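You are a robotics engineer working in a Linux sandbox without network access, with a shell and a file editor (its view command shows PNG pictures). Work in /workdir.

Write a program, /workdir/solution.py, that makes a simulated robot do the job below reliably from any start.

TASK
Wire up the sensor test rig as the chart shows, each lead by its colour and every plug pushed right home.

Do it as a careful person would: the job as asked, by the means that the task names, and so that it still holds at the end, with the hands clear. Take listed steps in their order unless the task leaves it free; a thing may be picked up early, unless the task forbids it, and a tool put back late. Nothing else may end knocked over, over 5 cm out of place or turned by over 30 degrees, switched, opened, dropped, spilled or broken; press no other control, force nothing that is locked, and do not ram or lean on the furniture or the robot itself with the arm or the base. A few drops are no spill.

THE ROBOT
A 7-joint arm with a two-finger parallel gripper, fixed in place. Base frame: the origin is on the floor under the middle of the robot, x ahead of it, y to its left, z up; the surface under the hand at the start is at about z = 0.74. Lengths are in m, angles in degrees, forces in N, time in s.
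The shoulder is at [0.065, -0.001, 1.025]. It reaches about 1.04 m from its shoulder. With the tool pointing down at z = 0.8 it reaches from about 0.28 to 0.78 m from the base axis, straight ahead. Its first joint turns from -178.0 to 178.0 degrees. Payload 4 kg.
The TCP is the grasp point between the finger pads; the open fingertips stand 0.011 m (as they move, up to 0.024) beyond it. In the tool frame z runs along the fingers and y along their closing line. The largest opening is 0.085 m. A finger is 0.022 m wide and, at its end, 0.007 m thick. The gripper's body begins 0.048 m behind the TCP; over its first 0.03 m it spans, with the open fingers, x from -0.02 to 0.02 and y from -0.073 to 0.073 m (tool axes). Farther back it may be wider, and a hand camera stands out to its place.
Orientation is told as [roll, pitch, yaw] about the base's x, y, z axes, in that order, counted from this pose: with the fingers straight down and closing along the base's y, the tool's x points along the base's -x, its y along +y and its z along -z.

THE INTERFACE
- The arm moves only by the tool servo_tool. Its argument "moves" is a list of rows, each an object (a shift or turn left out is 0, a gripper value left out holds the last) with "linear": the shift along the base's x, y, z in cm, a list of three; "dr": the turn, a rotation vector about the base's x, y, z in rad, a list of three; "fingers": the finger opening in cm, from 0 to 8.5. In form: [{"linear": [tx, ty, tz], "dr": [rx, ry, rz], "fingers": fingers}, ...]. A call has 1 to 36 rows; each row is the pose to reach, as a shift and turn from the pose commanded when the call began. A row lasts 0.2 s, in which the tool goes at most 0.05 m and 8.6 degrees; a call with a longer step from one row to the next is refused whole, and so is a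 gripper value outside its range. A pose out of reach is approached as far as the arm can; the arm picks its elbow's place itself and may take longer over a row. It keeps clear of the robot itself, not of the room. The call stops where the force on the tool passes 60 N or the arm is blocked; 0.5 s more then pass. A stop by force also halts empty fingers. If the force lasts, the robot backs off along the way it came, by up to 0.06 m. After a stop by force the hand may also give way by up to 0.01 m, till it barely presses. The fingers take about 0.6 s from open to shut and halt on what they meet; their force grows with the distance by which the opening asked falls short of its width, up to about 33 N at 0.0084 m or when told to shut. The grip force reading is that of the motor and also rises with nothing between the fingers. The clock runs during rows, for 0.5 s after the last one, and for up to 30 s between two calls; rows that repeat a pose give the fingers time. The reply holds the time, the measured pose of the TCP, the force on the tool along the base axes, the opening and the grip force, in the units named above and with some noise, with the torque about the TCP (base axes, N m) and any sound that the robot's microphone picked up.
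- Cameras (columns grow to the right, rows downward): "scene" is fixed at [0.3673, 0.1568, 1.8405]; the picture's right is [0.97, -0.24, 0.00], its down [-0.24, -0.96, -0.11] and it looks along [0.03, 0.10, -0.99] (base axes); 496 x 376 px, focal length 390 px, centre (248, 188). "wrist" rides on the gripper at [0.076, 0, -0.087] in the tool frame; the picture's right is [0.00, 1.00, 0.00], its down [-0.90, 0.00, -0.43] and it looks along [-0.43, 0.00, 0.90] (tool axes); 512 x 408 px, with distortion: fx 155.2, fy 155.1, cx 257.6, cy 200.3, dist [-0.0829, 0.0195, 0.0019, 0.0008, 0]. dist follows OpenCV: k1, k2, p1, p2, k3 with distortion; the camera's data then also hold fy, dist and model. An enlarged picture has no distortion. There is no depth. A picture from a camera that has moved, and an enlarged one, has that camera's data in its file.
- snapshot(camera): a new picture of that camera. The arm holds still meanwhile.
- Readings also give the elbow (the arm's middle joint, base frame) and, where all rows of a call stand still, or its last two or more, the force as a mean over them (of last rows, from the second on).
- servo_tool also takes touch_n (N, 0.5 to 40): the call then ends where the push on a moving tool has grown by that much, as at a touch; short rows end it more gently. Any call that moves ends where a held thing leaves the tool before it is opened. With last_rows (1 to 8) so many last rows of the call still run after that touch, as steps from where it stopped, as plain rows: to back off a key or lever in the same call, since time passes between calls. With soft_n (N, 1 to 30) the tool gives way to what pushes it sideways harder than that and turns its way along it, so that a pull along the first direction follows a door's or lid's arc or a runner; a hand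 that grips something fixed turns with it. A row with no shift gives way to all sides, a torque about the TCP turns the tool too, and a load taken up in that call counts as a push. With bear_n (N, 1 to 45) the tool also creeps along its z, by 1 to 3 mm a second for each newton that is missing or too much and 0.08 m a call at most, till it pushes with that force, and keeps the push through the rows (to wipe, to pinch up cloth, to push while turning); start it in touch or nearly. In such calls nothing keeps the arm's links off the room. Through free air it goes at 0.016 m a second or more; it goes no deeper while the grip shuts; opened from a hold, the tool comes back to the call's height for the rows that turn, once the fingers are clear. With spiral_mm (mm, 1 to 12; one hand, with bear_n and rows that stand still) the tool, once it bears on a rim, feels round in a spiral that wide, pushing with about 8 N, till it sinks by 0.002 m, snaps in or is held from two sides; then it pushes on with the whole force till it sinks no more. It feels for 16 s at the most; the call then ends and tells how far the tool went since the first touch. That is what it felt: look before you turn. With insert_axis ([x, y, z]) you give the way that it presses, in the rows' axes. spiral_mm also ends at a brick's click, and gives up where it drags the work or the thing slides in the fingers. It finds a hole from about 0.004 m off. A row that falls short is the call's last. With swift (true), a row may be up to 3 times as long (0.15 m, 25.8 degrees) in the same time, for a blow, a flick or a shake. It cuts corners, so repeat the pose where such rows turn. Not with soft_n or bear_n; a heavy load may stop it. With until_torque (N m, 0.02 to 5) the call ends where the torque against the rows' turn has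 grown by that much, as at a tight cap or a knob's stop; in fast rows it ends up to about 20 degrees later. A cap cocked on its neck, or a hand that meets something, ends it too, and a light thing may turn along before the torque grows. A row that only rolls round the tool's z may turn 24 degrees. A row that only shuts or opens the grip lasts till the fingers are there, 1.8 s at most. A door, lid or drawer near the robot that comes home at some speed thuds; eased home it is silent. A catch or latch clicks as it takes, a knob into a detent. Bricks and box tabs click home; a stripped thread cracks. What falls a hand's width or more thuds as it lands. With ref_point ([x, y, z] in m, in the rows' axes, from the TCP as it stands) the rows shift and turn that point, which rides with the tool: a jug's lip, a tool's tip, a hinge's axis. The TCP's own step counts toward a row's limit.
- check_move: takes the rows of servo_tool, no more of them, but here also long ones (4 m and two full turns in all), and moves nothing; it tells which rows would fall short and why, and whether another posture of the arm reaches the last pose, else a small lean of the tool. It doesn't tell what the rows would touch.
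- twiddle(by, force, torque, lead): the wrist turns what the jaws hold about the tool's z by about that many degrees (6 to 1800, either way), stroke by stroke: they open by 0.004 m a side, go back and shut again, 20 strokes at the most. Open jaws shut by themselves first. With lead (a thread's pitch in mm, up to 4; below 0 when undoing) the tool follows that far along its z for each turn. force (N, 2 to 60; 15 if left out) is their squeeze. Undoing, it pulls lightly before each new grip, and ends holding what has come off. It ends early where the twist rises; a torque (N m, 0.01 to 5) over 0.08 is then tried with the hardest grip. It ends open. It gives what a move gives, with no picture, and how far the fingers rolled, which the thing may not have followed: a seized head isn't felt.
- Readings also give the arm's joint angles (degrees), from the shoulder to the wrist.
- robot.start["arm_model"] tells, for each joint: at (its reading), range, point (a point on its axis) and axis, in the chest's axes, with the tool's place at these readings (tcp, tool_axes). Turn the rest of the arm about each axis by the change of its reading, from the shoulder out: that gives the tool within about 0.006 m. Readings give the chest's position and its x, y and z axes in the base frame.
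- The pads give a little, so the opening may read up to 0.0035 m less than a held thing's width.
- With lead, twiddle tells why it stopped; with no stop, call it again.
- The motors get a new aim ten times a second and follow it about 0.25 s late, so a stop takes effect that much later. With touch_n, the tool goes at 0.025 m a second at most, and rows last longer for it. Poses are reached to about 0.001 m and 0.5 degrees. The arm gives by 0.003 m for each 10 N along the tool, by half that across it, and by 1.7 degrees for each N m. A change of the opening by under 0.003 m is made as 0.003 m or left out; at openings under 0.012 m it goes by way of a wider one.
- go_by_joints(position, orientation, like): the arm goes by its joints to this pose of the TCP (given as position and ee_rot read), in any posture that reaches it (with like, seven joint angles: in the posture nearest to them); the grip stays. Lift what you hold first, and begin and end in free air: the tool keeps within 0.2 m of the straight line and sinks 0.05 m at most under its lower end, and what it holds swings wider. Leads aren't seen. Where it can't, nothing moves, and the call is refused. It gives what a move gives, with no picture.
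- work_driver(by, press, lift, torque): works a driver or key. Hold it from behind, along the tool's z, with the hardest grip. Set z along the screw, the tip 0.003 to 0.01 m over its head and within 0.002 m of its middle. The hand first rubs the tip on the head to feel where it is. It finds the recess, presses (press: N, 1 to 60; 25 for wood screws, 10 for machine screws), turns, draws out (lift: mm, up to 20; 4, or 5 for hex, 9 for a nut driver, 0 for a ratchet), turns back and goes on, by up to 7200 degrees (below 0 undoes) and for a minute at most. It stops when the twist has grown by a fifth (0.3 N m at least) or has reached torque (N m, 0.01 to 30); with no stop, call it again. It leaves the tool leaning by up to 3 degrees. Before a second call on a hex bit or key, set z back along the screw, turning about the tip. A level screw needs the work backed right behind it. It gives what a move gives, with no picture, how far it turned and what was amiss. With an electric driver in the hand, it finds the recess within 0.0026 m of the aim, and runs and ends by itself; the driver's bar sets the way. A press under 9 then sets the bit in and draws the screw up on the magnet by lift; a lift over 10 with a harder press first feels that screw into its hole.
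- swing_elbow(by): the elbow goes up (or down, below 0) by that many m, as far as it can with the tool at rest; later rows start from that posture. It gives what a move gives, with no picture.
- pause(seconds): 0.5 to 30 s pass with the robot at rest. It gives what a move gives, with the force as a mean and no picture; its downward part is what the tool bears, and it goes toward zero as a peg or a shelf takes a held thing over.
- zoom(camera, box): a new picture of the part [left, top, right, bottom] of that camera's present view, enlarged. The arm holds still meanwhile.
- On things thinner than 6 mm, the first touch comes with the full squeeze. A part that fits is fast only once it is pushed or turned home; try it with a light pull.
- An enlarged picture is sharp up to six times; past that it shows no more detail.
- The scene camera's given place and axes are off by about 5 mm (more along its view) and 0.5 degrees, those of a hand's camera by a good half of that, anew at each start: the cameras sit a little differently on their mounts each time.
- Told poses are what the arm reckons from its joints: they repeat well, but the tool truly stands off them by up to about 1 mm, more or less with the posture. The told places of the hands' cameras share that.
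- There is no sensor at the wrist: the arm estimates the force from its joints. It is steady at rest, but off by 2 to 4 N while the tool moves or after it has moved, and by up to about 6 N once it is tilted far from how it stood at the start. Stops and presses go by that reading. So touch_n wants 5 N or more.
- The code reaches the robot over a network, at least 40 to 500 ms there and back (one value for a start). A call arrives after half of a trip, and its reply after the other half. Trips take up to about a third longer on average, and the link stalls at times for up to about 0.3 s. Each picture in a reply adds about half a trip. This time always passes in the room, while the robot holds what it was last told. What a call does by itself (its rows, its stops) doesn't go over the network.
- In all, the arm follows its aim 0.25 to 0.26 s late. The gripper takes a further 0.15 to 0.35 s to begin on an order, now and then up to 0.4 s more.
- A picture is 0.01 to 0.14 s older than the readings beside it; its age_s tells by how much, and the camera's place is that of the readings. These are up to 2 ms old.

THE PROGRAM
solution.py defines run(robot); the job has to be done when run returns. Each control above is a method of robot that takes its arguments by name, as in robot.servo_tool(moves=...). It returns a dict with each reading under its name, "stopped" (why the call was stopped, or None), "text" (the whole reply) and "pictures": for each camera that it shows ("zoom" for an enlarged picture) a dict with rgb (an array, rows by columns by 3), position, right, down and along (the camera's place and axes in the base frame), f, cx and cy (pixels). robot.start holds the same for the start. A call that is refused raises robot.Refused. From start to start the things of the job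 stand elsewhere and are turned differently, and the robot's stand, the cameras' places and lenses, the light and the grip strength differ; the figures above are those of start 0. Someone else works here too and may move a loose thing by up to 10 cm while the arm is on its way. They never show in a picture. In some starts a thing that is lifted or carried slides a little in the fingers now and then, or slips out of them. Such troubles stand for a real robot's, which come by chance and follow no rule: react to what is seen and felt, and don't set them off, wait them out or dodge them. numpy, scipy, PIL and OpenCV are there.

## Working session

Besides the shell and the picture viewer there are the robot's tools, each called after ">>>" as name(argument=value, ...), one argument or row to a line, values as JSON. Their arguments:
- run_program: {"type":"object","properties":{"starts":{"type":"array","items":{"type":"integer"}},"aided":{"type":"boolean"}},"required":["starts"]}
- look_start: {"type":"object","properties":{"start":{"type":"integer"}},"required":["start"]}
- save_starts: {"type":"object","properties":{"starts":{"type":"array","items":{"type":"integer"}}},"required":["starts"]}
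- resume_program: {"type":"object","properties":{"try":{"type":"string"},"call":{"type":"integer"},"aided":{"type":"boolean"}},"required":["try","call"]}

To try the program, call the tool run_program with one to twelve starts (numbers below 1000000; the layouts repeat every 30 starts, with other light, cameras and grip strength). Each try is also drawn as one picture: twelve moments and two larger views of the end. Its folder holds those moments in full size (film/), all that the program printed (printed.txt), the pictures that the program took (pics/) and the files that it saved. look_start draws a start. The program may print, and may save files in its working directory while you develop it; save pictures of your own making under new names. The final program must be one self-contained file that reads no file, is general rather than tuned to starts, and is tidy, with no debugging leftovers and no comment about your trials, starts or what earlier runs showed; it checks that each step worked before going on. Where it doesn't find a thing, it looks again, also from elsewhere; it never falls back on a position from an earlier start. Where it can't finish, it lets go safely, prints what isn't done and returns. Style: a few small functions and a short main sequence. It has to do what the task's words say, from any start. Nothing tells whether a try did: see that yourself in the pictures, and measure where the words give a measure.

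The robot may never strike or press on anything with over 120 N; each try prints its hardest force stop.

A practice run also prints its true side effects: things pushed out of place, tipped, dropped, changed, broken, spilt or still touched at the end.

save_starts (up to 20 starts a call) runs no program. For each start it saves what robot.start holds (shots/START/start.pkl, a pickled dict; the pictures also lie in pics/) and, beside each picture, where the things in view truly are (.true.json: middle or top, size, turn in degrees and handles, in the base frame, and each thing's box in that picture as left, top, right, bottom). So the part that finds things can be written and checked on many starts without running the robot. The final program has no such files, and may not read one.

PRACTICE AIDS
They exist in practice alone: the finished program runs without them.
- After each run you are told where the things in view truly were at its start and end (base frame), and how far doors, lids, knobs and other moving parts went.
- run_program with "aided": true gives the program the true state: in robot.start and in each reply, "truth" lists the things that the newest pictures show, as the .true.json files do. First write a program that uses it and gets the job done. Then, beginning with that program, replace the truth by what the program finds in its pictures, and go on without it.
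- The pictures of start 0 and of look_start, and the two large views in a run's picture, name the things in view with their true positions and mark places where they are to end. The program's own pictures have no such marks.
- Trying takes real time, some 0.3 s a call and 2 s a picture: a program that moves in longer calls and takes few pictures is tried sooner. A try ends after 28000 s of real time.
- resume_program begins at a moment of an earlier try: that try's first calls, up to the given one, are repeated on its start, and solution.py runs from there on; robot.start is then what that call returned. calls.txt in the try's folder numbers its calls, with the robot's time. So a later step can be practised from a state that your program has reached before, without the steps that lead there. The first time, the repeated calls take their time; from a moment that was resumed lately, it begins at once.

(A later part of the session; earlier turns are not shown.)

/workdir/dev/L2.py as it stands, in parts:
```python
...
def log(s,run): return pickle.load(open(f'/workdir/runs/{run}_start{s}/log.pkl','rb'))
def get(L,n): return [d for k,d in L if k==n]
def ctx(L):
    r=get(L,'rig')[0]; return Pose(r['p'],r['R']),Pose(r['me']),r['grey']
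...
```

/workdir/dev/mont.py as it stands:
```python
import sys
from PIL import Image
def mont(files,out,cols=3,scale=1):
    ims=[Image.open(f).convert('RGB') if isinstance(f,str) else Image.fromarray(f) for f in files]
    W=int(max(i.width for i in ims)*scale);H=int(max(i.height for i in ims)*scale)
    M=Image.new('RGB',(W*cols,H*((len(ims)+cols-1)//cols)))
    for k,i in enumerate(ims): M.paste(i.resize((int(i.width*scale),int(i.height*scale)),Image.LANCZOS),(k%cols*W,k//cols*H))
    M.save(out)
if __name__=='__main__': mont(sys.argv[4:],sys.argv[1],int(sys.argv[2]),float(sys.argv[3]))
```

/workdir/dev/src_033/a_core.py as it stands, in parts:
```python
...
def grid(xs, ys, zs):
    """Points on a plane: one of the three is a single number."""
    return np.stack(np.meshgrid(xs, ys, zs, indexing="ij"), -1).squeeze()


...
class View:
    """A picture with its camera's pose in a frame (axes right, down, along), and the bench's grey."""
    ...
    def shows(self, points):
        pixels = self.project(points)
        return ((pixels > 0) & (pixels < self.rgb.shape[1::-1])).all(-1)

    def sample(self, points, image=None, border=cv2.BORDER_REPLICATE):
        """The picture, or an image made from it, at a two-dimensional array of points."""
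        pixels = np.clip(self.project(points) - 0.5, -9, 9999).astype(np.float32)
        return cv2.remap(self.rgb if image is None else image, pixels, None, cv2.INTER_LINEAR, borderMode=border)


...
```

```bash
cd /workdir; cat src/c_see.py; cat src/hooks.py; cat dev/L2.py dev/exp_roll.py dev/resume_tail.py dev/sv2.py dev/res.sh dev/show.sh
```

```text
# ---------------------------------------------------------------- finding plugs

Plug = namedtuple("Plug", "colour pose fit")


def likeness(view, colour):
    """How much each pixel has a lead's colour; for white, which has none, how light it is."""
    if colour == "white":
        return 2 * log_light((view.rgb * view.grey.mean() / view.grey).min(-1))
    red, blue, _ = tints(cv2.GaussianBlur(view.rgb, (0, 0), 0.7), view.grey)
    tint = (red + 1j * blue) / complex(*TINTS[colour])
    return (ramp(abs(tint), 0.25, 0.7) * ramp(abs(np.angle(tint)), 0.4, 0.2)).astype(np.float32)


def lead_maps(view, points, cell):
    """For each colour, where its lead shows on a plane of points that lie a cell apart."""
    maps = {colour: view.sample(points, likeness(view, colour)) for colour in CHART}
    brightest = view.sample(points, log_light((view.rgb * view.grey.mean() / view.grey).max(-1)))
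    ground = cv2.medianBlur((40 * brightest).astype(np.uint8), int(0.045 / cell) | 1) / np.float32(40)
    maps["white"] = ramp(maps["white"] / 2 - ground, 0.1, 0.26) * (points[..., 0] > EDGE_X)
    return maps


def plug_shape(kind):
    """Points on and round a plug and its cord, with weights that add up to 1 where one lies."""
    half, side = kind.length / 2, kind.width / 2
    parts = [(1.0, np.linspace(1.5e-3 - half, half - 1.5e-3, 8), np.linspace(1e-3 - side, side - 1e-3, 5)),
             (0.4, -half - np.linspace(0.002, 0.022, 6), [-0.0007, 0.0007]),
             (-0.5, np.linspace(-half, half, 5), [-side - 0.005, -side - 0.003, side + 0.003, side + 0.005]),
             (-0.3, -half - np.linspace(0.004, 0.012, 3), [-0.007, -0.0055, 0.0055, 0.007]),
             (-0.15, half + np.linspace(0.003, 0.009, 3), [-0.004, 0, 0.004]),
             (-0.3, half + kind.nose + np.linspace(0.004, 0.012, 3), [-0.001, 0.001])]
    points = [grid(xs, ys, 0).reshape(-1, 3) for _, xs, ys in parts]
    weights = [np.full(len(block), part[0] / len(block) / 1.4) for part, block in zip(parts, points)]
    return np.vstack(points), np.concatenate(weights)


class Bench:
    """A plan of the leads on the bench, put together from views from above."""
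    CELL = 0.001
    XS, YS = np.arange(-0.36, 0.12, CELL), np.arange(-0.66, WALL_Y, CELL)

    def __init__(self, views, seated):
        points = grid(self.XS, self.YS, 0.005)
        x, y = points[..., 0], points[..., 1]
        off_board = (x < -0.005) | (y < BOARD_Y[0] - 0.01) | (y > BOARD_Y[1] + 0.01)
        fars = [np.where(off_board & view.shows(points), np.linalg.norm(points - view.camera.p, axis=-1), np.inf)
                for view in views]
        nearest = np.minimum(np.min(fars, axis=0), 9)
        self.maps, wide = ({colour: np.zeros(x.shape, np.float32) for colour in CHART} for _ in range(2))
        for view, far in zip(views, fars):
            for colour, image in lead_maps(view, points, self.CELL).items():
                self.maps[colour] = np.where(far == nearest, image, self.maps[colour])
                wide[colour] = np.maximum(wide[colour], image * (far < nearest + 0.012))
        for name in seated:  # a hanging cord shows out of its place, and may be lost where two views meet
            wide[COLOUR_AT[name]][(x > -0.085) & (x < 0) & (abs(y - SOCKET_Y[name]) < 0.0025)] = 1
        self.others = {colour: np.max([wide[c] for c in CHART if c != colour], axis=0) for colour in CHART}

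    def sample(self, image, points):
        cells = (np.asarray(points)[..., 1::-1] - (self.YS[0], self.XS[0])) / self.CELL
        flat = cv2.remap(image, cells.reshape(len(cells), -1, 2).astype(np.float32), None, cv2.INTER_LINEAR)
        return flat.reshape(cells.shape[:-1])

    def plugs(self, colour, seated):
        """The places, best first, where a plug's shape shows in this colour, but for those in sockets."""
        kind, image = KIND[colour], self.maps[colour]
        i, j = np.nonzero(cv2.blur(image, (7, 7)) > 0.7)
        middles = np.column_stack([self.XS[i], self.YS[j], 0 * i + kind.height / 2])[::1 + len(i) // 5000]
        for name in seated.intersection(CHART[colour]):
            middles = middles[(middles[:, 0] < -0.035) | (abs(middles[:, 1] - SOCKET_Y[name]) > 0.035)]
        if not len(middles):
            return []
        shape, weights = plug_shape(kind)
        yaws, found = np.arange(-180, 180, 5), []
        fits = np.array([self.sample(image, middles[:, None] + shape @ turn(yaw).T) @ weights for yaw in yaws])
        while fits.max() > 0.4 and len(found) < 2:
            k, n = np.unravel_index(fits.argmax(), fits.shape)
            middle = Pose(middles[n], turn(yaws[k]))
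            found.append(Plug(colour, middle * Pose(AHEAD * kind.length / 2), fits[k, n]))
            fits[:, (abs(middle.local(middles)) < (0.03, 0.011, 1)).all(1)] = 0
        return found

    def cord(self, plug):
        """Poses along a plug's cord up to its middle, each facing the way to the plug."""
        poses = [plug.pose * Pose((-KIND[plug.colour].length - 0.004, 0, 0))]
        bends, strip = np.linspace(-24, 24, 17), grid(-np.linspace(0.003, 0.018, 6), [-0.0015, 0, 0.0015], 0)
        image = np.maximum(self.maps[plug.colour], 0.3 * self.others[plug.colour])
        while len(poses) < 36:
            ways = [poses[-1] * Pose(R=turn(bend)) for bend in bends]
            seen = self.sample(image, [way.at(strip) for way in ways]).mean((1, 2)) - 0.002 * abs(bends)
            poses.append(ways[seen.argmax()] * Pose((-0.006, 0, 0)))
            if seen.max() < 0.15:
                break
        return poses

    def free_cord(self, plug):
        """The places on a plug's cord that lie on the bench with no other lead close by, with their numbers."""
        return [(number, place) for number, place in enumerate(self.cord(plug))
                if self.sample(self.maps[plug.colour], [place.p])[0] > 0.5 and place.p[0] > EDGE_X
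                and self.clutter(plug.colour, place * Pose(0.014 * AHEAD), 0.014) < 0.1]

    def lying_on(self, plugs):
        """The colours that show where the cord of these plugs should: leads that lie across it."""
        stretch = grid(np.arange(0, 0.006, 0.001), 0, 0)
        points = np.array([pose.at(stretch) for plug in plugs for pose in self.cord(plug)])
        hidden = (self.sample(self.maps[plugs[0].colour], points) < 0.4) & (points[..., 0] > EDGE_X)
        return {colour for colour in CHART if np.sum(hidden & (self.sample(self.maps[colour], points) > 0.6)) >= 2}

    def clutter(self, colour, pose, half_width=0.018):
        """The area (cm2) of other leads on and beside a plug that lies at this pose."""
        patch = grid(np.arange(-0.028, 0, 0.002), np.arange(-half_width, half_width + 1e-4, 0.002), 0)
        return 0.04 * self.sample(self.others[colour], pose.at(patch)).sum()


def survey(arm, stations, seated):
    views = [look_from(arm, hand_pose((-0.065, y, 0.215), pitch=-4), grid([-0.32, 0.07], [y - 0.18, y + 0.18], 0))
             for y in sorted(stations, reverse=bool(arm.pose.p[1] > 0))]
    keep('survey', pics=[vd(v) for v in views])
    return Bench(views, seated)


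def outline(kind, eye, held):
    """Points on a plug's outline as an eye sees it, and their outward normals, in the plug's frame."""
    half = np.array([kind.length, kind.width, kind.height]) / 2 - kind.rounding
    points, normals = [], []
    for axis in range(1 if held else 0, 3):  # the pads hide a held plug's long edges
        along = np.eye(3)[axis]
        for signs in ((1, 1), (1, -1), (-1, 1), (-1, -1)):
            corner = np.insert(signs, axis, 0)
            for part in np.linspace(-1, 1, (9, 9, 3)[axis]):
                point = (corner + part * along) * half - (kind.length / 2, 0, 0)
                normal = unit(np.cross(along, eye - point))
                normal *= np.sign(normal @ corner)
                behind_boot = axis == 1 and corner[0] < 0 and abs(point[1]) < 0.0042
                if (normal * corner > -0.01).all() and not behind_boot:
                    points.append(point + kind.rounding * normal)
                    normals.append(normal)
    for back, radius in ((0.0055, 0.003), (0.007, 0.0029), (0.0085, 0.0027)):
        point = -(kind.length + back) * AHEAD
        for sign in (1, -1):
            normals.append(sign * unit(np.cross(AHEAD, eye - point)))
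            points.append(point + radius * normals[-1])
    return np.array(points), np.array(normals)


def fit_plug(view, colour, guess, reach, held=False, weight=1):
    """Fit a plug's outline to a picture, within a reach from the guess in x, y, z, yaw and pitch."""
    kind, image = KIND[colour], weight * likeness(view, colour)
    pivot = -AHEAD * kind.length / 2
    points, normals = outline(kind, guess.local(view.camera.p), held)
    ends = abs(normals[:, 1]) < 0.5
    weights = np.where(ends, 0.5 / ends.sum(), 0.5 / (~ends).sum())
    doubt = np.array([0.002, 0.002, 0.0015, 3, 4]) if held else np.inf
    pixels_per_m = view.picture["f"] / np.linalg.norm(guess.p - view.camera.p)
    best = np.zeros(5)
    for gap, scale in ((0.0009, 1.0), (0.0003, 0.25)):
        pairs = np.vstack([points - gap * normals, points + gap * normals]) - pivot
        smooth = cv2.GaussianBlur(image, (0, 0), 0.4 * gap * pixels_per_m)

        def score(changes):
            changes = changes + best
            R = Rotation.from_euler("ZY", changes[:, 3:] * (1, -1), degrees=True).as_matrix()
            values = view.sample(guess.at(pairs @ R.transpose(0, 2, 1) + (pivot + changes[:, :3])[:, None]), smooth)
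            steps = np.tanh(1.5 * (values[:, :len(points)] - values[:, len(points):]))
            return steps @ weights - 0.02 * np.log1p(((changes / doubt) ** 2).sum(1))

        change, fit = maximise(score, scale * np.array(reach))
        best = best + change
    return Plug(colour, guess * Pose(pivot + best[:3], turn(*best[3:])) * Pose(-pivot), fit)


def plug_in_socket(arm, name):
    """Look at a socket. Returns how far its plug stands out, or None if it has none."""
    colour, view = COLOUR_AT[name], front_view(arm, [name])
    light = cv2.GaussianBlur(view.rgb.max(-1), (0, 0), 0.7).astype(np.float32)
    coloured = light[likeness(view, colour) > 0.8]
    not_glow = ramp(light / np.percentile(coloured, 75), 0.15, 0.55) if colour != "white" and coloured.size else 1
    guess = socket_pose(name) + -0.003 * AHEAD
    plug = fit_plug(view, colour, guess, (0.006, 0.002, 0, 4, 0), weight=np.float32(not_glow))
    note('  seat', name, round(plug.fit, 2), 1000 * socket_pose(name).local(plug.pose.p))
    keep('seated', pic=vd(view), socket=name)
    return -plug.pose.p[0] if plug.fit > 0.58 else None


import pickle
LOG = []
def keep(name, **data):
    LOG.append((name, data))
def dump():
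    pickle.dump(LOG, open('log.pkl', 'wb'))
def vd(view):
    return dict(view.picture)
def pp(pose):
    return (pose.p, pose.R)
def note(*a):
    with open('notes.txt', 'a') as f:
        print(*a, file=f)
def st(arm):
    return {k: v for k, v in arm.state.items() if k not in ('pictures', 'arm_model')}
np.set_printoptions(precision=2, suppress=True, linewidth=170)
import pickle,numpy as np,cv2,sys,glob,time
sys.path.insert(0,'/workdir/dev')
from mont import mont
for _f in sorted(glob.glob('/workdir/src/[a-z]_*.py')): exec(compile(open(_f).read(),_f,'exec'))
exec(open('/workdir/src/hooks.py').read())
def note(*a): pass
def log(s,run): return pickle.load(open(f'/workdir/runs/{run}_start{s}/log.pkl','rb'))
def get(L,n): return [d for k,d in L if k==n]
def ctx(L):
    r=get(L,'rig')[0]; return Pose(r['p'],r['R']),Pose(r['me']),r['grey']
def mosaic(views,cell=.0015):
    P=grid(np.arange(-.35,.05,cell),np.arange(-.5,.5,cell),.005); out=np.zeros(P.shape,np.uint8); near=np.full(P.shape[:2],9.)
    for v in views:
        far=np.linalg.norm(P-v.camera.p,axis=-1); b=(far<near)&v.shows(P); near[b]=far[b]; out[b]=v.sample(P)[b]
    return out[::-1,::-1].copy()
COL=dict(blue=(0,80,255),yellow=(255,220,0),green=(0,200,0),white=(255,255,255),red=(255,0,0))
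def mapim(B): return np.clip(sum(B.maps[c][...,None]*COL[c] for c in COL),0,255).astype(np.uint8)[:420,130:-130][::-1,::-1].copy()

PATIENCE = 2950
def find_rig(arm):
    arm.frame = Pose([0.5341167092175103, -0.12386187608015546, 0.7398647468444364], np.array([[0.9999981208748077, -0.001938619831985447, 0.0], [0.001938619831985446, 0.9999981208748078, 0.0], [0.0, 0.0, 0.9999999999999997]])); arm.mount_error = Pose([0.0004906553740589304, -0.00039025714388758834, -0.005280306538959688]); arm.grey = np.float32([98.0, 96.0, 91.0])
    keep('rig', p=arm.frame.p, R=arm.frame.R, me=arm.mount_error.p, grey=arm.grey)
    return True
def run(robot):
    arm = Arm(robot); find_rig(arm); seated = set(SOCKET_Y) - {"RECEIVER"}
    try:
        wire_up(arm, seated)
    finally:
        dump()
    print(sorted(set(SOCKET_Y) - seated))

class Resumed:
    def __init__(self, robot):
        import glob
        self._r = robot
        st0 = dict(robot.start)
        s = pickle.load(open('/workdir/shots/START/start.pkl', 'rb'))
        self.start = {**s, **{k: v for k, v in st0.items() if k not in ('pictures', 'arm_model')}}
        if 'position' not in st0:
            self.start.update({k: v for k, v in robot.pause(seconds=0.5).items() if k != 'pictures'})
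    def __getattr__(self, name):
        return getattr(self._r, name)
_run = run
def run(robot):
    _run(Resumed(robot))
exec(open('/workdir/dev/L2.py').read())
if __name__=='__main__':
    ims=[]
    for arg in sys.argv[2:]:
        s,_,ks=arg.partition(':')
        L=log(s,sys.argv[1]); rig,me,grey=ctx(L); S=get(L,'survey')
        for k in (eval('list(np.r_['+ks+'])') if ks else range(len(S))):
            im=mosaic([View(p,rig,me,grey) for p in S[k]['pics']],.0018); cv2.putText(im,f'{s}:{k%len(S)}',(4,200),0,.6,(255,255,255),2); ims.append(im)
    mont(ims,'/tmp/a.png',3 if len(ims)>4 else 2,1)
# one line per try: counts of lifts, tugs, troubles
for d in /workdir/runs/$1_*; do n=$d/notes.txt; echo "$(basename $d) $(tail -1 $d/printed.txt | cut -c1-40) | hauls $(grep -c '^ haul' $n) tugs $(grep -c '^ tug' $n) moves $(grep -c '^ move' $n) | $(grep -E '^(calib|rig)' $n | awk '{printf "%s ", $NF}' | cut -c1-4,9-) z $(grep '^rig' $n | tr -d '[]' | awk '{print $4}') | $(grep TROUBLE $n | sed 's/ TROUBLE //' | sort | uniq -c | tr -s ' ' | tr '\n' ';')"; done
# compact story of a run
grep -E "^LEAD|^ move|^ haul|TROUBLE|^ tug|STOP|short|hauled stop" /workdir/runs/$1/notes.txt | sed 's/; the commanded pose is now the measured one//; s/\.[0-9]* */ /g; s/cost.*pitch/p/' | sed "s/stopped in row [0-9]*: the force on the tool changed.*got/TOUCH/" | cut -c1-110 | awk '/^LEAD/{printf "\n"} {printf "%s |", $0}' | uniq -c | tail -${2:-60}
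```

```bash
cd /workdir; cat src/b_rig.py; ls runs | tail -40; grep -n "" runs/033_start70/notes.txt | sed -n 1,175p | cut -c1-200
```

```text
# ---------------------------------------------------------------- finding the rig

# What shows where from above, with a weight: the battery, radio, receiver and scanner, and the board's front edge.
MARKS = [("teal", 0.037, -0.325, 6), ("teal", -0.05, -0.325, -2), ("teal", 0.125, -0.325, -2),
         ("teal", 0.037, -0.41, -2), ("white", 0.035, -0.16, 2), ("white", 0.03, -0.238, 2), ("dark", 0.035, 0.18, 2),
         *(("wood", x, y, weight) for y in np.linspace(-0.35, 0.31, 14)
           for x, weight in ((-0.004, 0.7), (-0.025, -0.5)))]


def match_rig(view, middle, reach, yaws, cell):
    """Slide the rig's coloured parts over a plan view. Returns the best pose and how well it fits."""
    steps = np.arange(-reach - 0.45, reach + 0.45, cell)
    low, top = (view.sample(grid(middle[0] + steps, middle[1] + steps, z), border=cv2.BORDER_CONSTANT)
                for z in (0.009, 0.068))
    core = slice(len(steps) // 4, -len(steps) // 4)
    grey = bench_grey(low[core, core])
    red, blue, light = tints(top, grey)
    maps = {"teal": ramp(-red, 0.25, 0.5) * ramp(abs(blue), 0.35, 0.2),
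            "white": ramp(light, 0.15, 0.4), "dark": ramp(-light, 0.3, 0.6) * top.any(-1)}
    maps = {name: cv2.blur(image, (int(0.05 / cell) | 1,) * 2) for name, image in maps.items()}
    red, blue, _ = tints(low, grey)
    maps["wood"] = cv2.GaussianBlur(ramp(red, 0.03, 0.2) * ramp(red, 0.7, 0.5) * ramp(-blue, 0.08, 0.35), (0, 0), 0.8)
    border, best = int(0.45 / cell), (Pose(), 0)
    size = len(steps) - 2 * border
    for yaw in yaws:
        total, R = np.zeros((size, size), np.float32), turn(yaw)
        for name, x, y, weight in MARKS:
            i, j = np.round(R[:2, :2] @ (x, y) / cell).astype(int) + border
            total += weight * maps[name][i:i + size, j:j + size]
        i, j = np.unravel_index(total.argmax(), total.shape)
        if total[i, j] > best[1]:
            best = Pose((middle[0] + steps[i + border], middle[1] + steps[j + border], 0), R), total[i, j]
    return best


def find_socket(view, socket, kind, reach):
    """Where a dark hole with a light rim shows in the plane of the front near a socket, or None."""
    cell = 0.00012
    ring = np.arange(-70, 71) * cell
    y, z = np.meshgrid(ring, ring, indexing="ij")
    out_y, out_z = abs(y) - kind.hole[0] / 2, abs(z) - kind.hole[1] / 2
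    out = np.hypot(y, z) - kind.hole[0] / 2 if kind is JACK else np.maximum(out_y, out_z)
    rim, inner = np.exp(-((out - 0.0004) / 0.0004) ** 2), np.exp(-((out + 0.0005) / 0.0004) ** 2)
    steps = np.arange(-70 - int(reach / cell), 71 + int(reach / cell)) * cell
    front = view.sample(socket.at(grid(0, steps, steps)), log_light(view.rgb.min(-1), 0.6))
    upright, sides = out_y > out_z, []
    for part in (upright & (y > 0), upright & (y < 0), ~upright & (z > 0), ~upright & (z < 0)):
        kernel = rim * part / (rim * part).sum() - inner * part / (inner * part).sum()
        sides.append(cv2.matchTemplate(front, kernel.astype(np.float32), cv2.TM_CCORR))
    sides = np.sort(sides, axis=0)
    score = (sides[0] + 2 * sides[1] + sides[2]) / 4
    i, j = np.unravel_index(score.argmax(), score.shape)
    return socket.at((0, steps[70 + i], steps[70 + j])) if score[i, j] > 0.12 else None


def fit_rig(rig, views, reach):
    """The rig's pose from the sockets that the front views show, and how many of them agree."""
    sights = []
    for view, names in views:
        for name in names:
            point = find_socket(view, rig * socket_pose(name), KIND[COLOUR_AT[name]], reach)
            if point is not None:
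                sights.append((socket_pose(name).p, view.camera.p, unit(point - view.camera.p)))
    if len(sights) < 4:
        return rig, 0

    def misses(change):
        moved = rig * Pose(change[:3] / 1000, turn(change[3]))
        return 1000 * np.ravel([np.cross(moved.at(socket) - eye, ray) for socket, eye, ray in sights])

    fit = least_squares(misses, np.zeros(4), loss="soft_l1", f_scale=0.3)
    agreed = np.sum(np.linalg.norm(fit.fun.reshape(-1, 3), axis=1) < 1.5)
    return rig * Pose(fit.x[:3] / 1000, turn(fit.x[3])), agreed


def front_view(arm, names):
    """Look at the sockets of these names, which lie close enough to show between the open fingers."""
    ys = [SOCKET_Y[name] for name in names]
    return look_from(arm, hand_pose((-0.05, np.mean(ys), 0.125), pitch=12),
                     grid([-0.03, 0], [min(ys) - 0.025, max(ys) + 0.025], [0.035, 0.06]))


def calibrate(arm):
    """Learn how the hand's camera sits, from the open fingers' edges, and the bench's grey behind them."""
    edges = [((PAD, 0.0435, 0.0071), (PAD, 0.048, 0.0071), (0, 0, 1)),
             ((0.007, 0.0425, 0.0107), (-0.007, 0.0425, 0.0107), (0, -1, 0)),
             ((-PAD, 0.0425, 0.005), (-PAD, 0.0425, -0.013), (0, -1, 0))]
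    inside, outside = (np.vstack([(np.linspace(a, b, 10) + gap * np.array(normal)) * (1, side, 1)
                                  for a, b, normal in edges for side in (1, -1)]) for gap in (-3e-4, 3e-4))
    poses = [hand_pose((-0.16, y, 0.10), pitch=-10) for y in (-0.2, 0.05, 0.3)]
    views = [look_from(arm, pose, pose.at(grid([-0.015, 0.015], [-0.055, 0.055], 0.011))) for pose in poses]
    lights = [cv2.GaussianBlur(np.sqrt(view.rgb.astype(np.float32).mean(-1)), (0, 0), 1) for view in views]

    def score(shifts):
        def brightness(points):
            return np.array([view.sample(arm.hand_in(view).at(points) - (shifts @ view.camera.R.T)[:, None], light)
                             for view, light in zip(views, lights)])

        return np.minimum(brightness(outside) - brightness(inside), 3).mean((0, 2))

    shift, _ = maximise(score, (0.008, 0.008, 0.011), rounds=12)
    note('calib', 1000 * shift, _)
    arm.mount_error = arm.mount_error * Pose(shift)
    arm.grey = bench_grey(views[1].rgb)


def close_in(arm, scene):
    """Set the arm's frame to the rig's: roughly from the scene, then from above, then by the sockets."""
    rig, fit = match_rig(View(scene, arm.frame), (0.45, 0), 0.6, np.arange(-120, 120, 1.5), 0.004)
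    note('scene', fit)
    if fit < 8:
        return False
    arm.frame *= rig
    above = look_from(arm, hand_pose((-0.14, 0, 0.24), pitch=10))
    rig, fit = match_rig(above, (0, 0), 0.06, np.arange(-7, 7, 0.4), 0.002)
    note('wrist', fit)
    if fit < 9:
        return False
    arm.frame *= rig
    calibrate(arm)
    for groups in (GROUPS, GROUPS[::-1]):
        views, rig = [(front_view(arm, names), names) for names in groups], Pose()
        for reach in (0.019, 0.008, 0.003):
            rig, agreed = fit_rig(rig, views, reach)
        arm.frame *= rig
        note('first' if groups is GROUPS else 'rig', arm.frame.p * 1000, arm.frame.yaw, agreed)
    keep('rig', p=arm.frame.p, R=arm.frame.R, me=arm.mount_error.p, grey=arm.grey)
    return agreed >= 8


def find_rig(arm):
    """Whether the rig is found; after a failure, swing the arm out of the scene camera's way and look again."""
    for bearing in (None, -60, 45, 0):
        with suppress(Trouble, arm.robot.Refused):
            if bearing is not None:
                arm.move(Pose((*arm.pose.p[:2], 0.34), arm.pose.R))
                arm.frame = Pose((0, 0, BENCH_Z))
                arm.go(turn(bearing) @ (0.35, 0, 0.34), arm.side)
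            if close_in(arm, arm.robot.snapshot(camera="scene")["pictures"]["scene"]):
                return True
    return False


026_start43
026_start44
026_start46
026_start48
026_start49
028_start40
029_start40
030_start40
031_start40
032_start40
033_start20
033_start21
033_start22
033_start23
033_start24
033_start25
033_start26
033_start27
033_start28
033_start29
033_start70
033_start79
034_start17
034_start18
034_start20
034_start21
034_start29
034_start34
034_start38
034_start43
035_start17
035_start18
035_start20
035_start21
035_start23
035_start24
035_start25
035_start26
035_start27
035_start28
1:scene 16.340683
2:wrist 16.006573
3:calib [-2.13 -0.2  -5.71] 2.1312585
4:first [ 534.08 -124.41  739.76] -0.004301066271161314 10
5:rig [ 533.99 -124.36  739.97] 0.050027944042625984 10
6:loose [] b0.98(-27,-234,5) b0.95(-34,-131,5) y0.92(-62,280,35) y0.88(-123,364,35) g0.95(-43,50,5) g0.95(-28,-50,10) w0.98(-57,-7,-10) w0.94(-32,89,-15) r0.97(-154,-269,-10) r0.93(-139,-165,-5)
7:above {'blue': {'red'}, 'white': {'green'}} 7 5 ('blue', 'red', 'green', 'white', 'yellow')
8:LEAD green True -0.4
9: haul [-232.99  -22.82] 89 -> [-265. -400.] 90 t 132.9
10:  down None [0.18 0.18 0.33] [ 0.5 -0.2  3. ]
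11:  cord 0.0032
12:  hauled None 0.0032 [ 0.4 -1.5  0.4] [-264.44 -400.01   26.63]
13:loose [] b0.97(-28,-235,5) b0.94(-34,-131,5) y0.92(-62,280,35) y0.87(-122,365,35) g0.92(-106,-335,-0) g0.89(-109,-431,15) w0.99(-57,-7,-10) w0.93(-32,89,-15) r0.96(-154,-269,-10) r0.94(-138,-165,-5
14:above {'blue': {'red'}} 6 4 ('red', 'white', 'yellow', 'blue', 'green')
15:LEAD red True 0.46
16: move red [-137.55 -165.18] -5 -> [-45. -50.] cost -1.7 pitch 15 t 188.4
17:  hover 0.87 [ -52.5   31.8   -2.9  120.1  -28.4   19.9 -109.1]
18:  down None [0.08 0.28 0.  ] [-0.5 -0.7 -0.2]
19:  grip 0.0109 [-0.5 -1.   0.1]
20:  carried None 0.0109 [-1.  -0.8 -0.7] [-0.15 -0.28  0.07] [ -28.1   33.9    0.   120.5  -30.3   13.9 -123.3]
21:  down None [-0.73 -0.28 -0.  ] [-0.1 -1.3  0.7]
22:loose [] b0.98(-28,-235,5) b0.94(-34,-131,5) y0.91(-62,280,35) y0.85(-122,365,35) g0.91(-106,-336,-0) g0.89(-109,-431,15) w0.98(-58,-7,-10) w0.92(-32,89,-15) r0.98(-154,-272,-30) r0.94(-44,-50,-0)
23:above {} 6 2 ('yellow', 'blue', 'red', 'white', 'green')
24:LEAD blue True 0.46
25: haul [-226.7  -182.18] 71 -> [-265.  460.] 90 t 263.4
26:  down None [ 0.05 -0.76  0.53] [ 0.1 -1.2  0.3]
27:  cord 0.0035
28:  hauled None 0.0029 [-0.9 -1.9 -0.2] [-265.39  460.49   27.13]
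29:loose [] b0.98(-89,509,-10) b0.97(-55,440,10) y0.91(-62,280,35) y0.88(-123,364,35) g0.92(-106,-335,-0) g0.89(-109,-431,15) w0.98(-57,-7,-10) w0.95(-33,90,-15) r0.96(-154,-272,-30) r0.94(-43,-49,-0)
30:above {} 2 2 ('red', 'white', 'green', 'yellow', 'blue')
31:LEAD green True -0.4
32: move green [-106.1 -335. ] 0 -> [ -45. -380.] cost -0.8 pitch 15 t 356.5
33:  hover 0.88 [ -59.    45.6    1.3   87.1  -20.8   41.5 -105.1]
34:  down None [-0.31 -0.07  0.5 ] [-1.6 -1.1  0.4]
35:  grip 0.0141 [-1.2 -1.1  1.7]
36:  carried None 0.0141 [-1.  -2.  -0.4] [-0.14 -0.3  -0.23] [ -55.9   54.4    2.2   70.4  -19.4   48.3 -110.8]
37:  down None [ 0.49 -0.38  0.4 ] [-0.3 -1.1  1. ]
38:loose [] b0.98(-89,509,-10) b0.97(-55,440,10) y0.91(-61,280,35) y0.86(-123,364,35) g0.95(-43,-379,-0) g0.90(-109,-429,20) w0.98(-58,-7,-10) w0.93(-33,90,-15) r0.96(-154,-272,-30) r0.95(-43,-50,-0)
39:above {} 0 0 ('red', 'white', 'green', 'yellow', 'blue')
40:LEAD red False None
41: move red [-43.5 -50. ] 0 -> DC IN cost -9.8 pitch 15 t 406.8
42:  hover 0.85 [ -30.9   32.2   -3.7  118.9  -18.2   16.7 -135.2]
43:  down None [-0.42 -0.25  0.4 ] [-0.8 -1.1  0.4]
44:  grip 0.0109 [-1.1 -0.8  0.7]
45:  carried None 0.0109 [-0.2 -1.2 -0.7] [ 0.31 -0.59 -0.14] [ -33.4   35.2   -4.4  112.9  -14.4   19.6 -137. ]
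46:  inhand 0.73 [ 2.14  0.   -0.26] 4.6 hole [ 0.   -0.36 -0.12]
47:  push stopped in row 25: the force on the tool changed by as much as was asked; the commanded pose now lies on the row's line, as far along as the tool got snap -0.7 [-3.  -2.  -0.1]
48:  seat DC IN 0.83 [ 0.1  -0.35  0.  ]
49:loose [] b0.98(-90,510,-10) b0.97(-55,440,10) y0.91(-62,280,35) y0.87(-122,365,35) g0.97(-43,-380,-0) g0.90(-109,-429,20) w0.99(-58,-7,-10) w0.92(-34,90,-15) r0.96(-155,-274,-40)
50:LEAD red False None
51: move red [-154.66 -273.68] -40 -> BATTERY cost -9.8 pitch 15 t 485.4
52:  hover 0.85 [ -48.9   35.1    7.7  112.   -24.3   20.5 -143.5]
53:  down None [0.43 0.38 0.4 ] [ 0.1 -1.7 -0.1]
54:  grip 0.0112 [-0.2 -1.1  0.5]
55:  carried None 0.0112 [-1.3 -1.8 -0.6] [-0.02 -0.49 -1.04] [ -54.2   50.4   -4.3   77.3  -11.7   43.9 -120.4]
56:  inhand 0.74 [ 1.59  0.   -0.48] 3.9 hole [ 0.   -0.24 -0.6 ]
57:  push stopped in row 27: the force on the tool changed by as much as was asked; the commanded pose now lies on the row's line, as far along as the tool got snap -0.2 [-3.2 -0.5  0. ]
58:  seat BATTERY 0.86 [-0.09 -0.18  0.  ]
59:loose [] b0.98(-89,509,-10) b0.98(-55,440,10) y0.91(-62,277,30) y0.88(-123,364,35) g0.96(-43,-380,-0) g0.90(-109,-429,20) w0.98(-57,-7,-10) w0.94(-34,90,-15)
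60:above {} 0 0 ('white', 'green', 'yellow', 'blue')
61:LEAD white False None
62: move white [-57.21  -7.43] -10 -> [ -45. -190.] cost -1.6 pitch 15 t 567.1
63:  hover 0.93 [ -19.4   29.3    1.1  126.3  -19.7    9.9 -151. ]
64:  down None [0.18 0.3  0.1 ] [-0.7 -1.  -0.2]
65:  grip 0.016 [-1.7 -1.   0.5]
66:  carried None 0.016 [-0.4 -1.8  0.1] [-0.25 -0.21  0.  ] [ -49.2   40.6   -8.   104.   -11.8   25.1 -126.5]
67:  down None [-0.85  0.02 -0.2 ] [-0.1 -1.2 -0.6]
68:loose [] b0.98(-90,510,-10) b0.97(-55,440,10) y0.91(-62,280,35) y0.88(-123,364,35) g0.95(-43,-379,-0) g0.90(-109,-429,20) w0.97(-32,96,30) w0.93(-42,-193,-15)
69:above {} 0 0 ('white', 'green', 'yellow', 'blue')
70:LEAD white False None
71: move white [-31.88  96.  ] 30 -> USB 2 cost -9.8 pitch 15 t 645.0
72:  hover 0.95 [ -20.6   32.   -11.1  120.8  -13.5   16.7 -125.8]
73:  down None [-0.09  0.09  0.4 ] [-1.  -1.   1.4]
74:  grip 0.016 [-0.9 -1.1  1.3]
75:  carried None 0.016 [-1.3 -1.1  0.1] [ 0.36 -0.05  0.32] [ -26.5   33.5   -1.8  116.6  -18.7   17.1 -137.4]
76:  inhand 0.47 [ 0.   -0.    1.84] 0.0 hole [ 0.   -0.36 -0.48]
77:  push stopped in row 27: the force on the tool changed by as much as was asked; the commanded pose now lies on the row's line, as far along as the tool got snap 0.5 [-3.8 -0.1 -0.7]
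78:  seat USB 2 0.86 [0.06 0.37 0.  ]
79:loose [] b0.98(-90,510,-10) b0.97(-55,440,10) y0.92(-62,280,35) y0.88(-122,365,35) g0.95(-43,-379,-0) g0.90(-109,-429,20) w0.96(-44,-193,-20)
80:LEAD white False None
81: move white [ -43.84 -192.79] -20 -> RECEIVER cost -9.8 pitch 15 t 727.3
82:  hover 0.91 [ -38.3   37.1    3.4  106.9  -19.8   23.  -142.1]
83:  down None [-0.44 -0.35  0.3 ] [-0.3 -1.8 -1. ]
84:  grip 0.016 [ 0.1 -0.7 -0.7]
85:  carried None 0.016 [-1.3 -1.4  0.2] [-0.09 -0.2   0.45] [ -49.2   43.5   -5.4   92.8  -12.5   33.8 -124.3]
86:  inhand 0.52 [0.  0.  1.5] 0.0 hole [ 0.   -0.24 -0.36]
87:  push stopped in row 25: the force on the tool changed by as much as was asked; the commanded pose now lies on the row's line, as far along as the tool got snap -0.1 [-4.  -1.2 -0.6]
88:  seat RECEIVER 0.89 [-0.29 -0.07  0.  ]
89:loose [] b0.98(-90,510,-10) b0.97(-55,440,10) y0.92(-62,280,35) y0.88(-122,365,35) g0.96(-43,-380,-0) g0.90(-109,-429,20)
90:above {} 0 0 ('green', 'yellow', 'blue')
91:LEAD green False 0.04
92: move green [ -43.1 -380. ] 0 -> [ -45. -160.] cost -1.7 pitch 15 t 805.5
93:  hover 0.87 [ -56.2   53.6    1.5   69.1  -18.1   50.3 -112.3]
94:  down None [0.08 0.21 0.1 ] [-0.4 -1.   0.5]
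95:  grip 0.0141 [ 0.6 -1.8 -0.3]
96:  carried None 0.0141 [-0.8 -1.4 -0.4] [-0.02 -0.4  -0.3 ] [ -41.9   38.7   -1.1  108.1  -23.5   23.5 -118.1]
97:  down None [0.28 0.12 0.3 ] [-0.5 -1.9 -1. ]
98:loose [] b0.98(-90,510,-10) b0.97(-55,440,10) y0.91(-61,278,30) y0.88(-122,365,35) g0.95(-45,-157,15) g0.92(-106,-434,-35)
99:above {} 0 0 ('green', 'yellow', 'blue')
100:LEAD green False None
101: move green [-106.43 -434.4 ] -35 -> [ -45. -270.] cost -1.8 pitch 15 t 886.5
102:  hover 0.86 [ -55.    50.5   10.4   76.1  -21.9   42.2 -139.9]
103:  down None [-0.7  -0.83  0.6 ] [ 0.1 -1.9  0.1]
104:  grip 0.0141 [ 1.2 -1.4  0.9]
105:  carried None 0.0141 [-0.8 -0.9 -0.5] [-0.68 -0.35 -0.16] [ -52.1   45.3   -2.7   91.8  -17.2   34.3 -116.1]
106:  down None [0.18 0.62 0.  ] [-0.6 -0.3  0.2]
107:loose [] b0.98(-89,510,-10) b0.97(-55,440,10) y0.91(-62,280,35) y0.86(-122,365,35) g0.98(-42,-269,-0) g0.95(-46,-158,15)
108:above {} 0 0 ('green', 'yellow', 'blue')
109:LEAD green False None
110: move green [ -45.54 -157.66] 15 -> LAN 2 cost -9.7 pitch 15 t 964.2
111:  hover 0.87 [ -46.6   38.5   -5.2  104.   -18.7   30.8 -106.7]
112:  down None [-0.2 -0.8  0. ] [ 0.1 -0.9 -0.5]
113:  grip 0.0141 [ 0.2 -1.5  0.4]
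114:  carried None 0.0141 [-0.6 -2.5 -0.5] [0.48 0.64 0.16] [ -17.7   32.3    2.9  120.   -26.4   15.3 -135.1]
115:  inhand 0.75 [ 2.8  -0.   -0.68] 1.3 hole [0.   0.   0.24]
116:  push stopped in row 28: the force on the tool changed by as much as was asked; the commanded pose now lies on the row's line, as far along as the tool got snap -0.6 [-2.1 -2.6 -0.7]
117:  seat LAN 2 0.79 [0.62 0.14 0.  ]
118:loose [] b0.98(-89,509,-10) b0.97(-55,440,10) y0.92(-61,280,35) y0.87(-123,364,35) g0.96(-46,-268,-35)
119:LEAD green False None
120: TROUBLE the green lead can't be reached
121:loose [] b0.98(-89,510,-10) b0.97(-55,440,10) y0.91(-62,280,35) y0.87(-122,365,35) g0.96(-46,-268,-35)
122:LEAD green False None
123: TROUBLE the green lead can't be reached
124:loose [] b0.98(-89,510,-10) b0.97(-55,440,10) y0.92(-62,280,35) y0.87(-122,365,35) g0.96(-46,-268,-35)
125:LEAD green False None
126: TROUBLE the green lead can't be reached
127:loose [] b0.98(-90,510,-10) b0.97(-55,440,10) y0.92(-62,280,35) y0.86(-123,364,35) g0.96(-47,-267,-35)
128:LEAD green False None
129: TROUBLE the green lead can't be reached
130:loose [] b0.99(-89,510,-10) b0.97(-55,440,10) y0.91(-60,278,30) y0.86(-123,364,35) g0.96(-46,-268,-35)
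131:LEAD green False None
132: TROUBLE the green lead can't be reached
133:loose [] b0.99(-90,510,-10) b0.97(-55,440,10) y0.92(-62,280,35) y0.87(-122,365,35) g0.96(-46,-267,-35)
134:LEAD green False None
135: TROUBLE the green lead can't be reached
136:loose [] b0.98(-90,510,-10) b0.97(-55,440,10) y0.91(-61,280,35) y0.88(-122,365,35) g0.96(-46,-268,-35)
137:LEAD green False None
138: TROUBLE the green lead can't be reached
139:loose [] b0.98(-90,510,-10) b0.97(-55,440,10) y0.92(-62,280,35) y0.87(-122,365,35) g0.96(-46,-268,-35)
140:LEAD green False None
141: TROUBLE the green lead can't be reached
142:loose [] b0.98(-90,509,-10) b0.98(-55,440,10) y0.92(-62,280,35) y0.87(-123,364,35) g0.96(-46,-268,-35)
143:LEAD green False None
144: TROUBLE the green lead can't be reached
145:loose [] b0.98(-89,510,-10) b0.97(-55,440,10) y0.91(-61,280,35) y0.86(-122,365,35) g0.96(-47,-267,-35)
146:LEAD green False None
147: TROUBLE the green lead can't be reached
148:loose [] b0.99(-89,509,-10) b0.98(-54,440,10) y0.92(-61,280,35) y0.87(-122,364,35) g0.95(-46,-267,-35)
149:LEAD green False None
150: TROUBLE the green lead can't be reached
151:loose [] b0.98(-90,510,-10) b0.97(-55,440,10) y0.92(-62,280,35) y0.87(-123,364,35) g0.96(-46,-268,-35)
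152:LEAD green False None
153: TROUBLE the green lead can't be reached
154:loose [] b0.99(-89,510,-10) b0.97(-54,440,10) y0.92(-61,280,35) y0.87(-123,364,35) g0.96(-46,-268,-35)
155:LEAD green False None
156: TROUBLE the green lead can't be reached
157:loose [] b0.99(-89,510,-10) b0.97(-54,441,10) y0.92(-61,280,35) y0.87(-122,365,35) g0.96(-46,-268,-35)
158:above {} 0 0 ('yellow', 'blue')
159:LEAD yellow False None
160: move yellow [-61.43 280.4 ] 35 -> [-45. 100.] cost -1.6 pitch 15 t 1434.7
161:  hover 0.86 [  11.7   30.2   -6.3  124.6   -7.6   11.2 -154.5]
162:  down None [ 0.33 -0.21 -0.6 ] [ 0.6 -1.6 -1. ]
163:  grip 0.0141 [-1.1 -2.   1. ]
164:  carried None 0.0141 [-1.4 -0.4 -0.6] [-0.02 -0.    0.17] [  -3.3   31.2    1.6  128.3  -21.4    5.7 -154.4]
165:  down None [-0.69 -0.58 -0.5 ] [-0.1 -1.3 -0.5]
166:loose [] b0.98(-90,510,-10) b0.97(-55,440,10) y0.94(-44,100,-5) y0.86(-124,365,40) g0.96(-46,-268,-35)
167:above {} 0 0 ('yellow', 'blue')
168:LEAD yellow False None
169: move yellow [-124.12  365.29] 40 -> SCANNER cost -9.9 pitch 15 t 1511.0
170:  hover 0.85 [  34.7   28.4    2.8  128.1  -21.6    9.5 -151.7]
171:  down None [-0.35 -0.07  0.1 ] [-0.2 -0.6 -0.2]
172:  grip 0.0141 [-0.4 -0.5  0.4]
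173:  carried None 0.0141 [-1.1 -0.6 -1.2] [0.38 0.12 0.2 ] [  23.7   31.8   20.2  123.8  -38.4   13.8 -151.2]
174:  inhand 0.69 [ 2.38 -0.   -0.49] 3.1 hole [ 0.   -0.48 -0.12]
175:  push stopped in row 30: the force on the tool changed by as much as was asked; the commanded pose now lies on the row's line, as far along as the tool got snap 0.4 [-3.6 -1.5  0.6]
```

```bash
cd /workdir; cat > /tmp/v.py <<'E'
exec(open('/workdir/dev/L2.py').read())
L=log(70,'033'); rig,me,grey=ctx(L); S=get(L,'survey')
ims=[]
for k in (11,12,13,14):
    P=grid(np.arange(-.30,.05,.0007),np.arange(-.45,.05,.0007),.005); out=np.zeros(P.shape,np.uint8); near=np.full(P.shape[:2],9.)
    for p in S[k]['pics']:
        v=View(p,rig,me,grey); far=np.linalg.norm(P-v.camera.p,axis=-1); b=(far<near)&v.shows(P); near[b]=far[b]; out[b]=v.sample(P)[b]
    ims.append(out[::-1,::-1].copy())
mont(ims,'/tmp/a.png',2,1)
E
python /tmp/v.py
```

```text
(no output)
```

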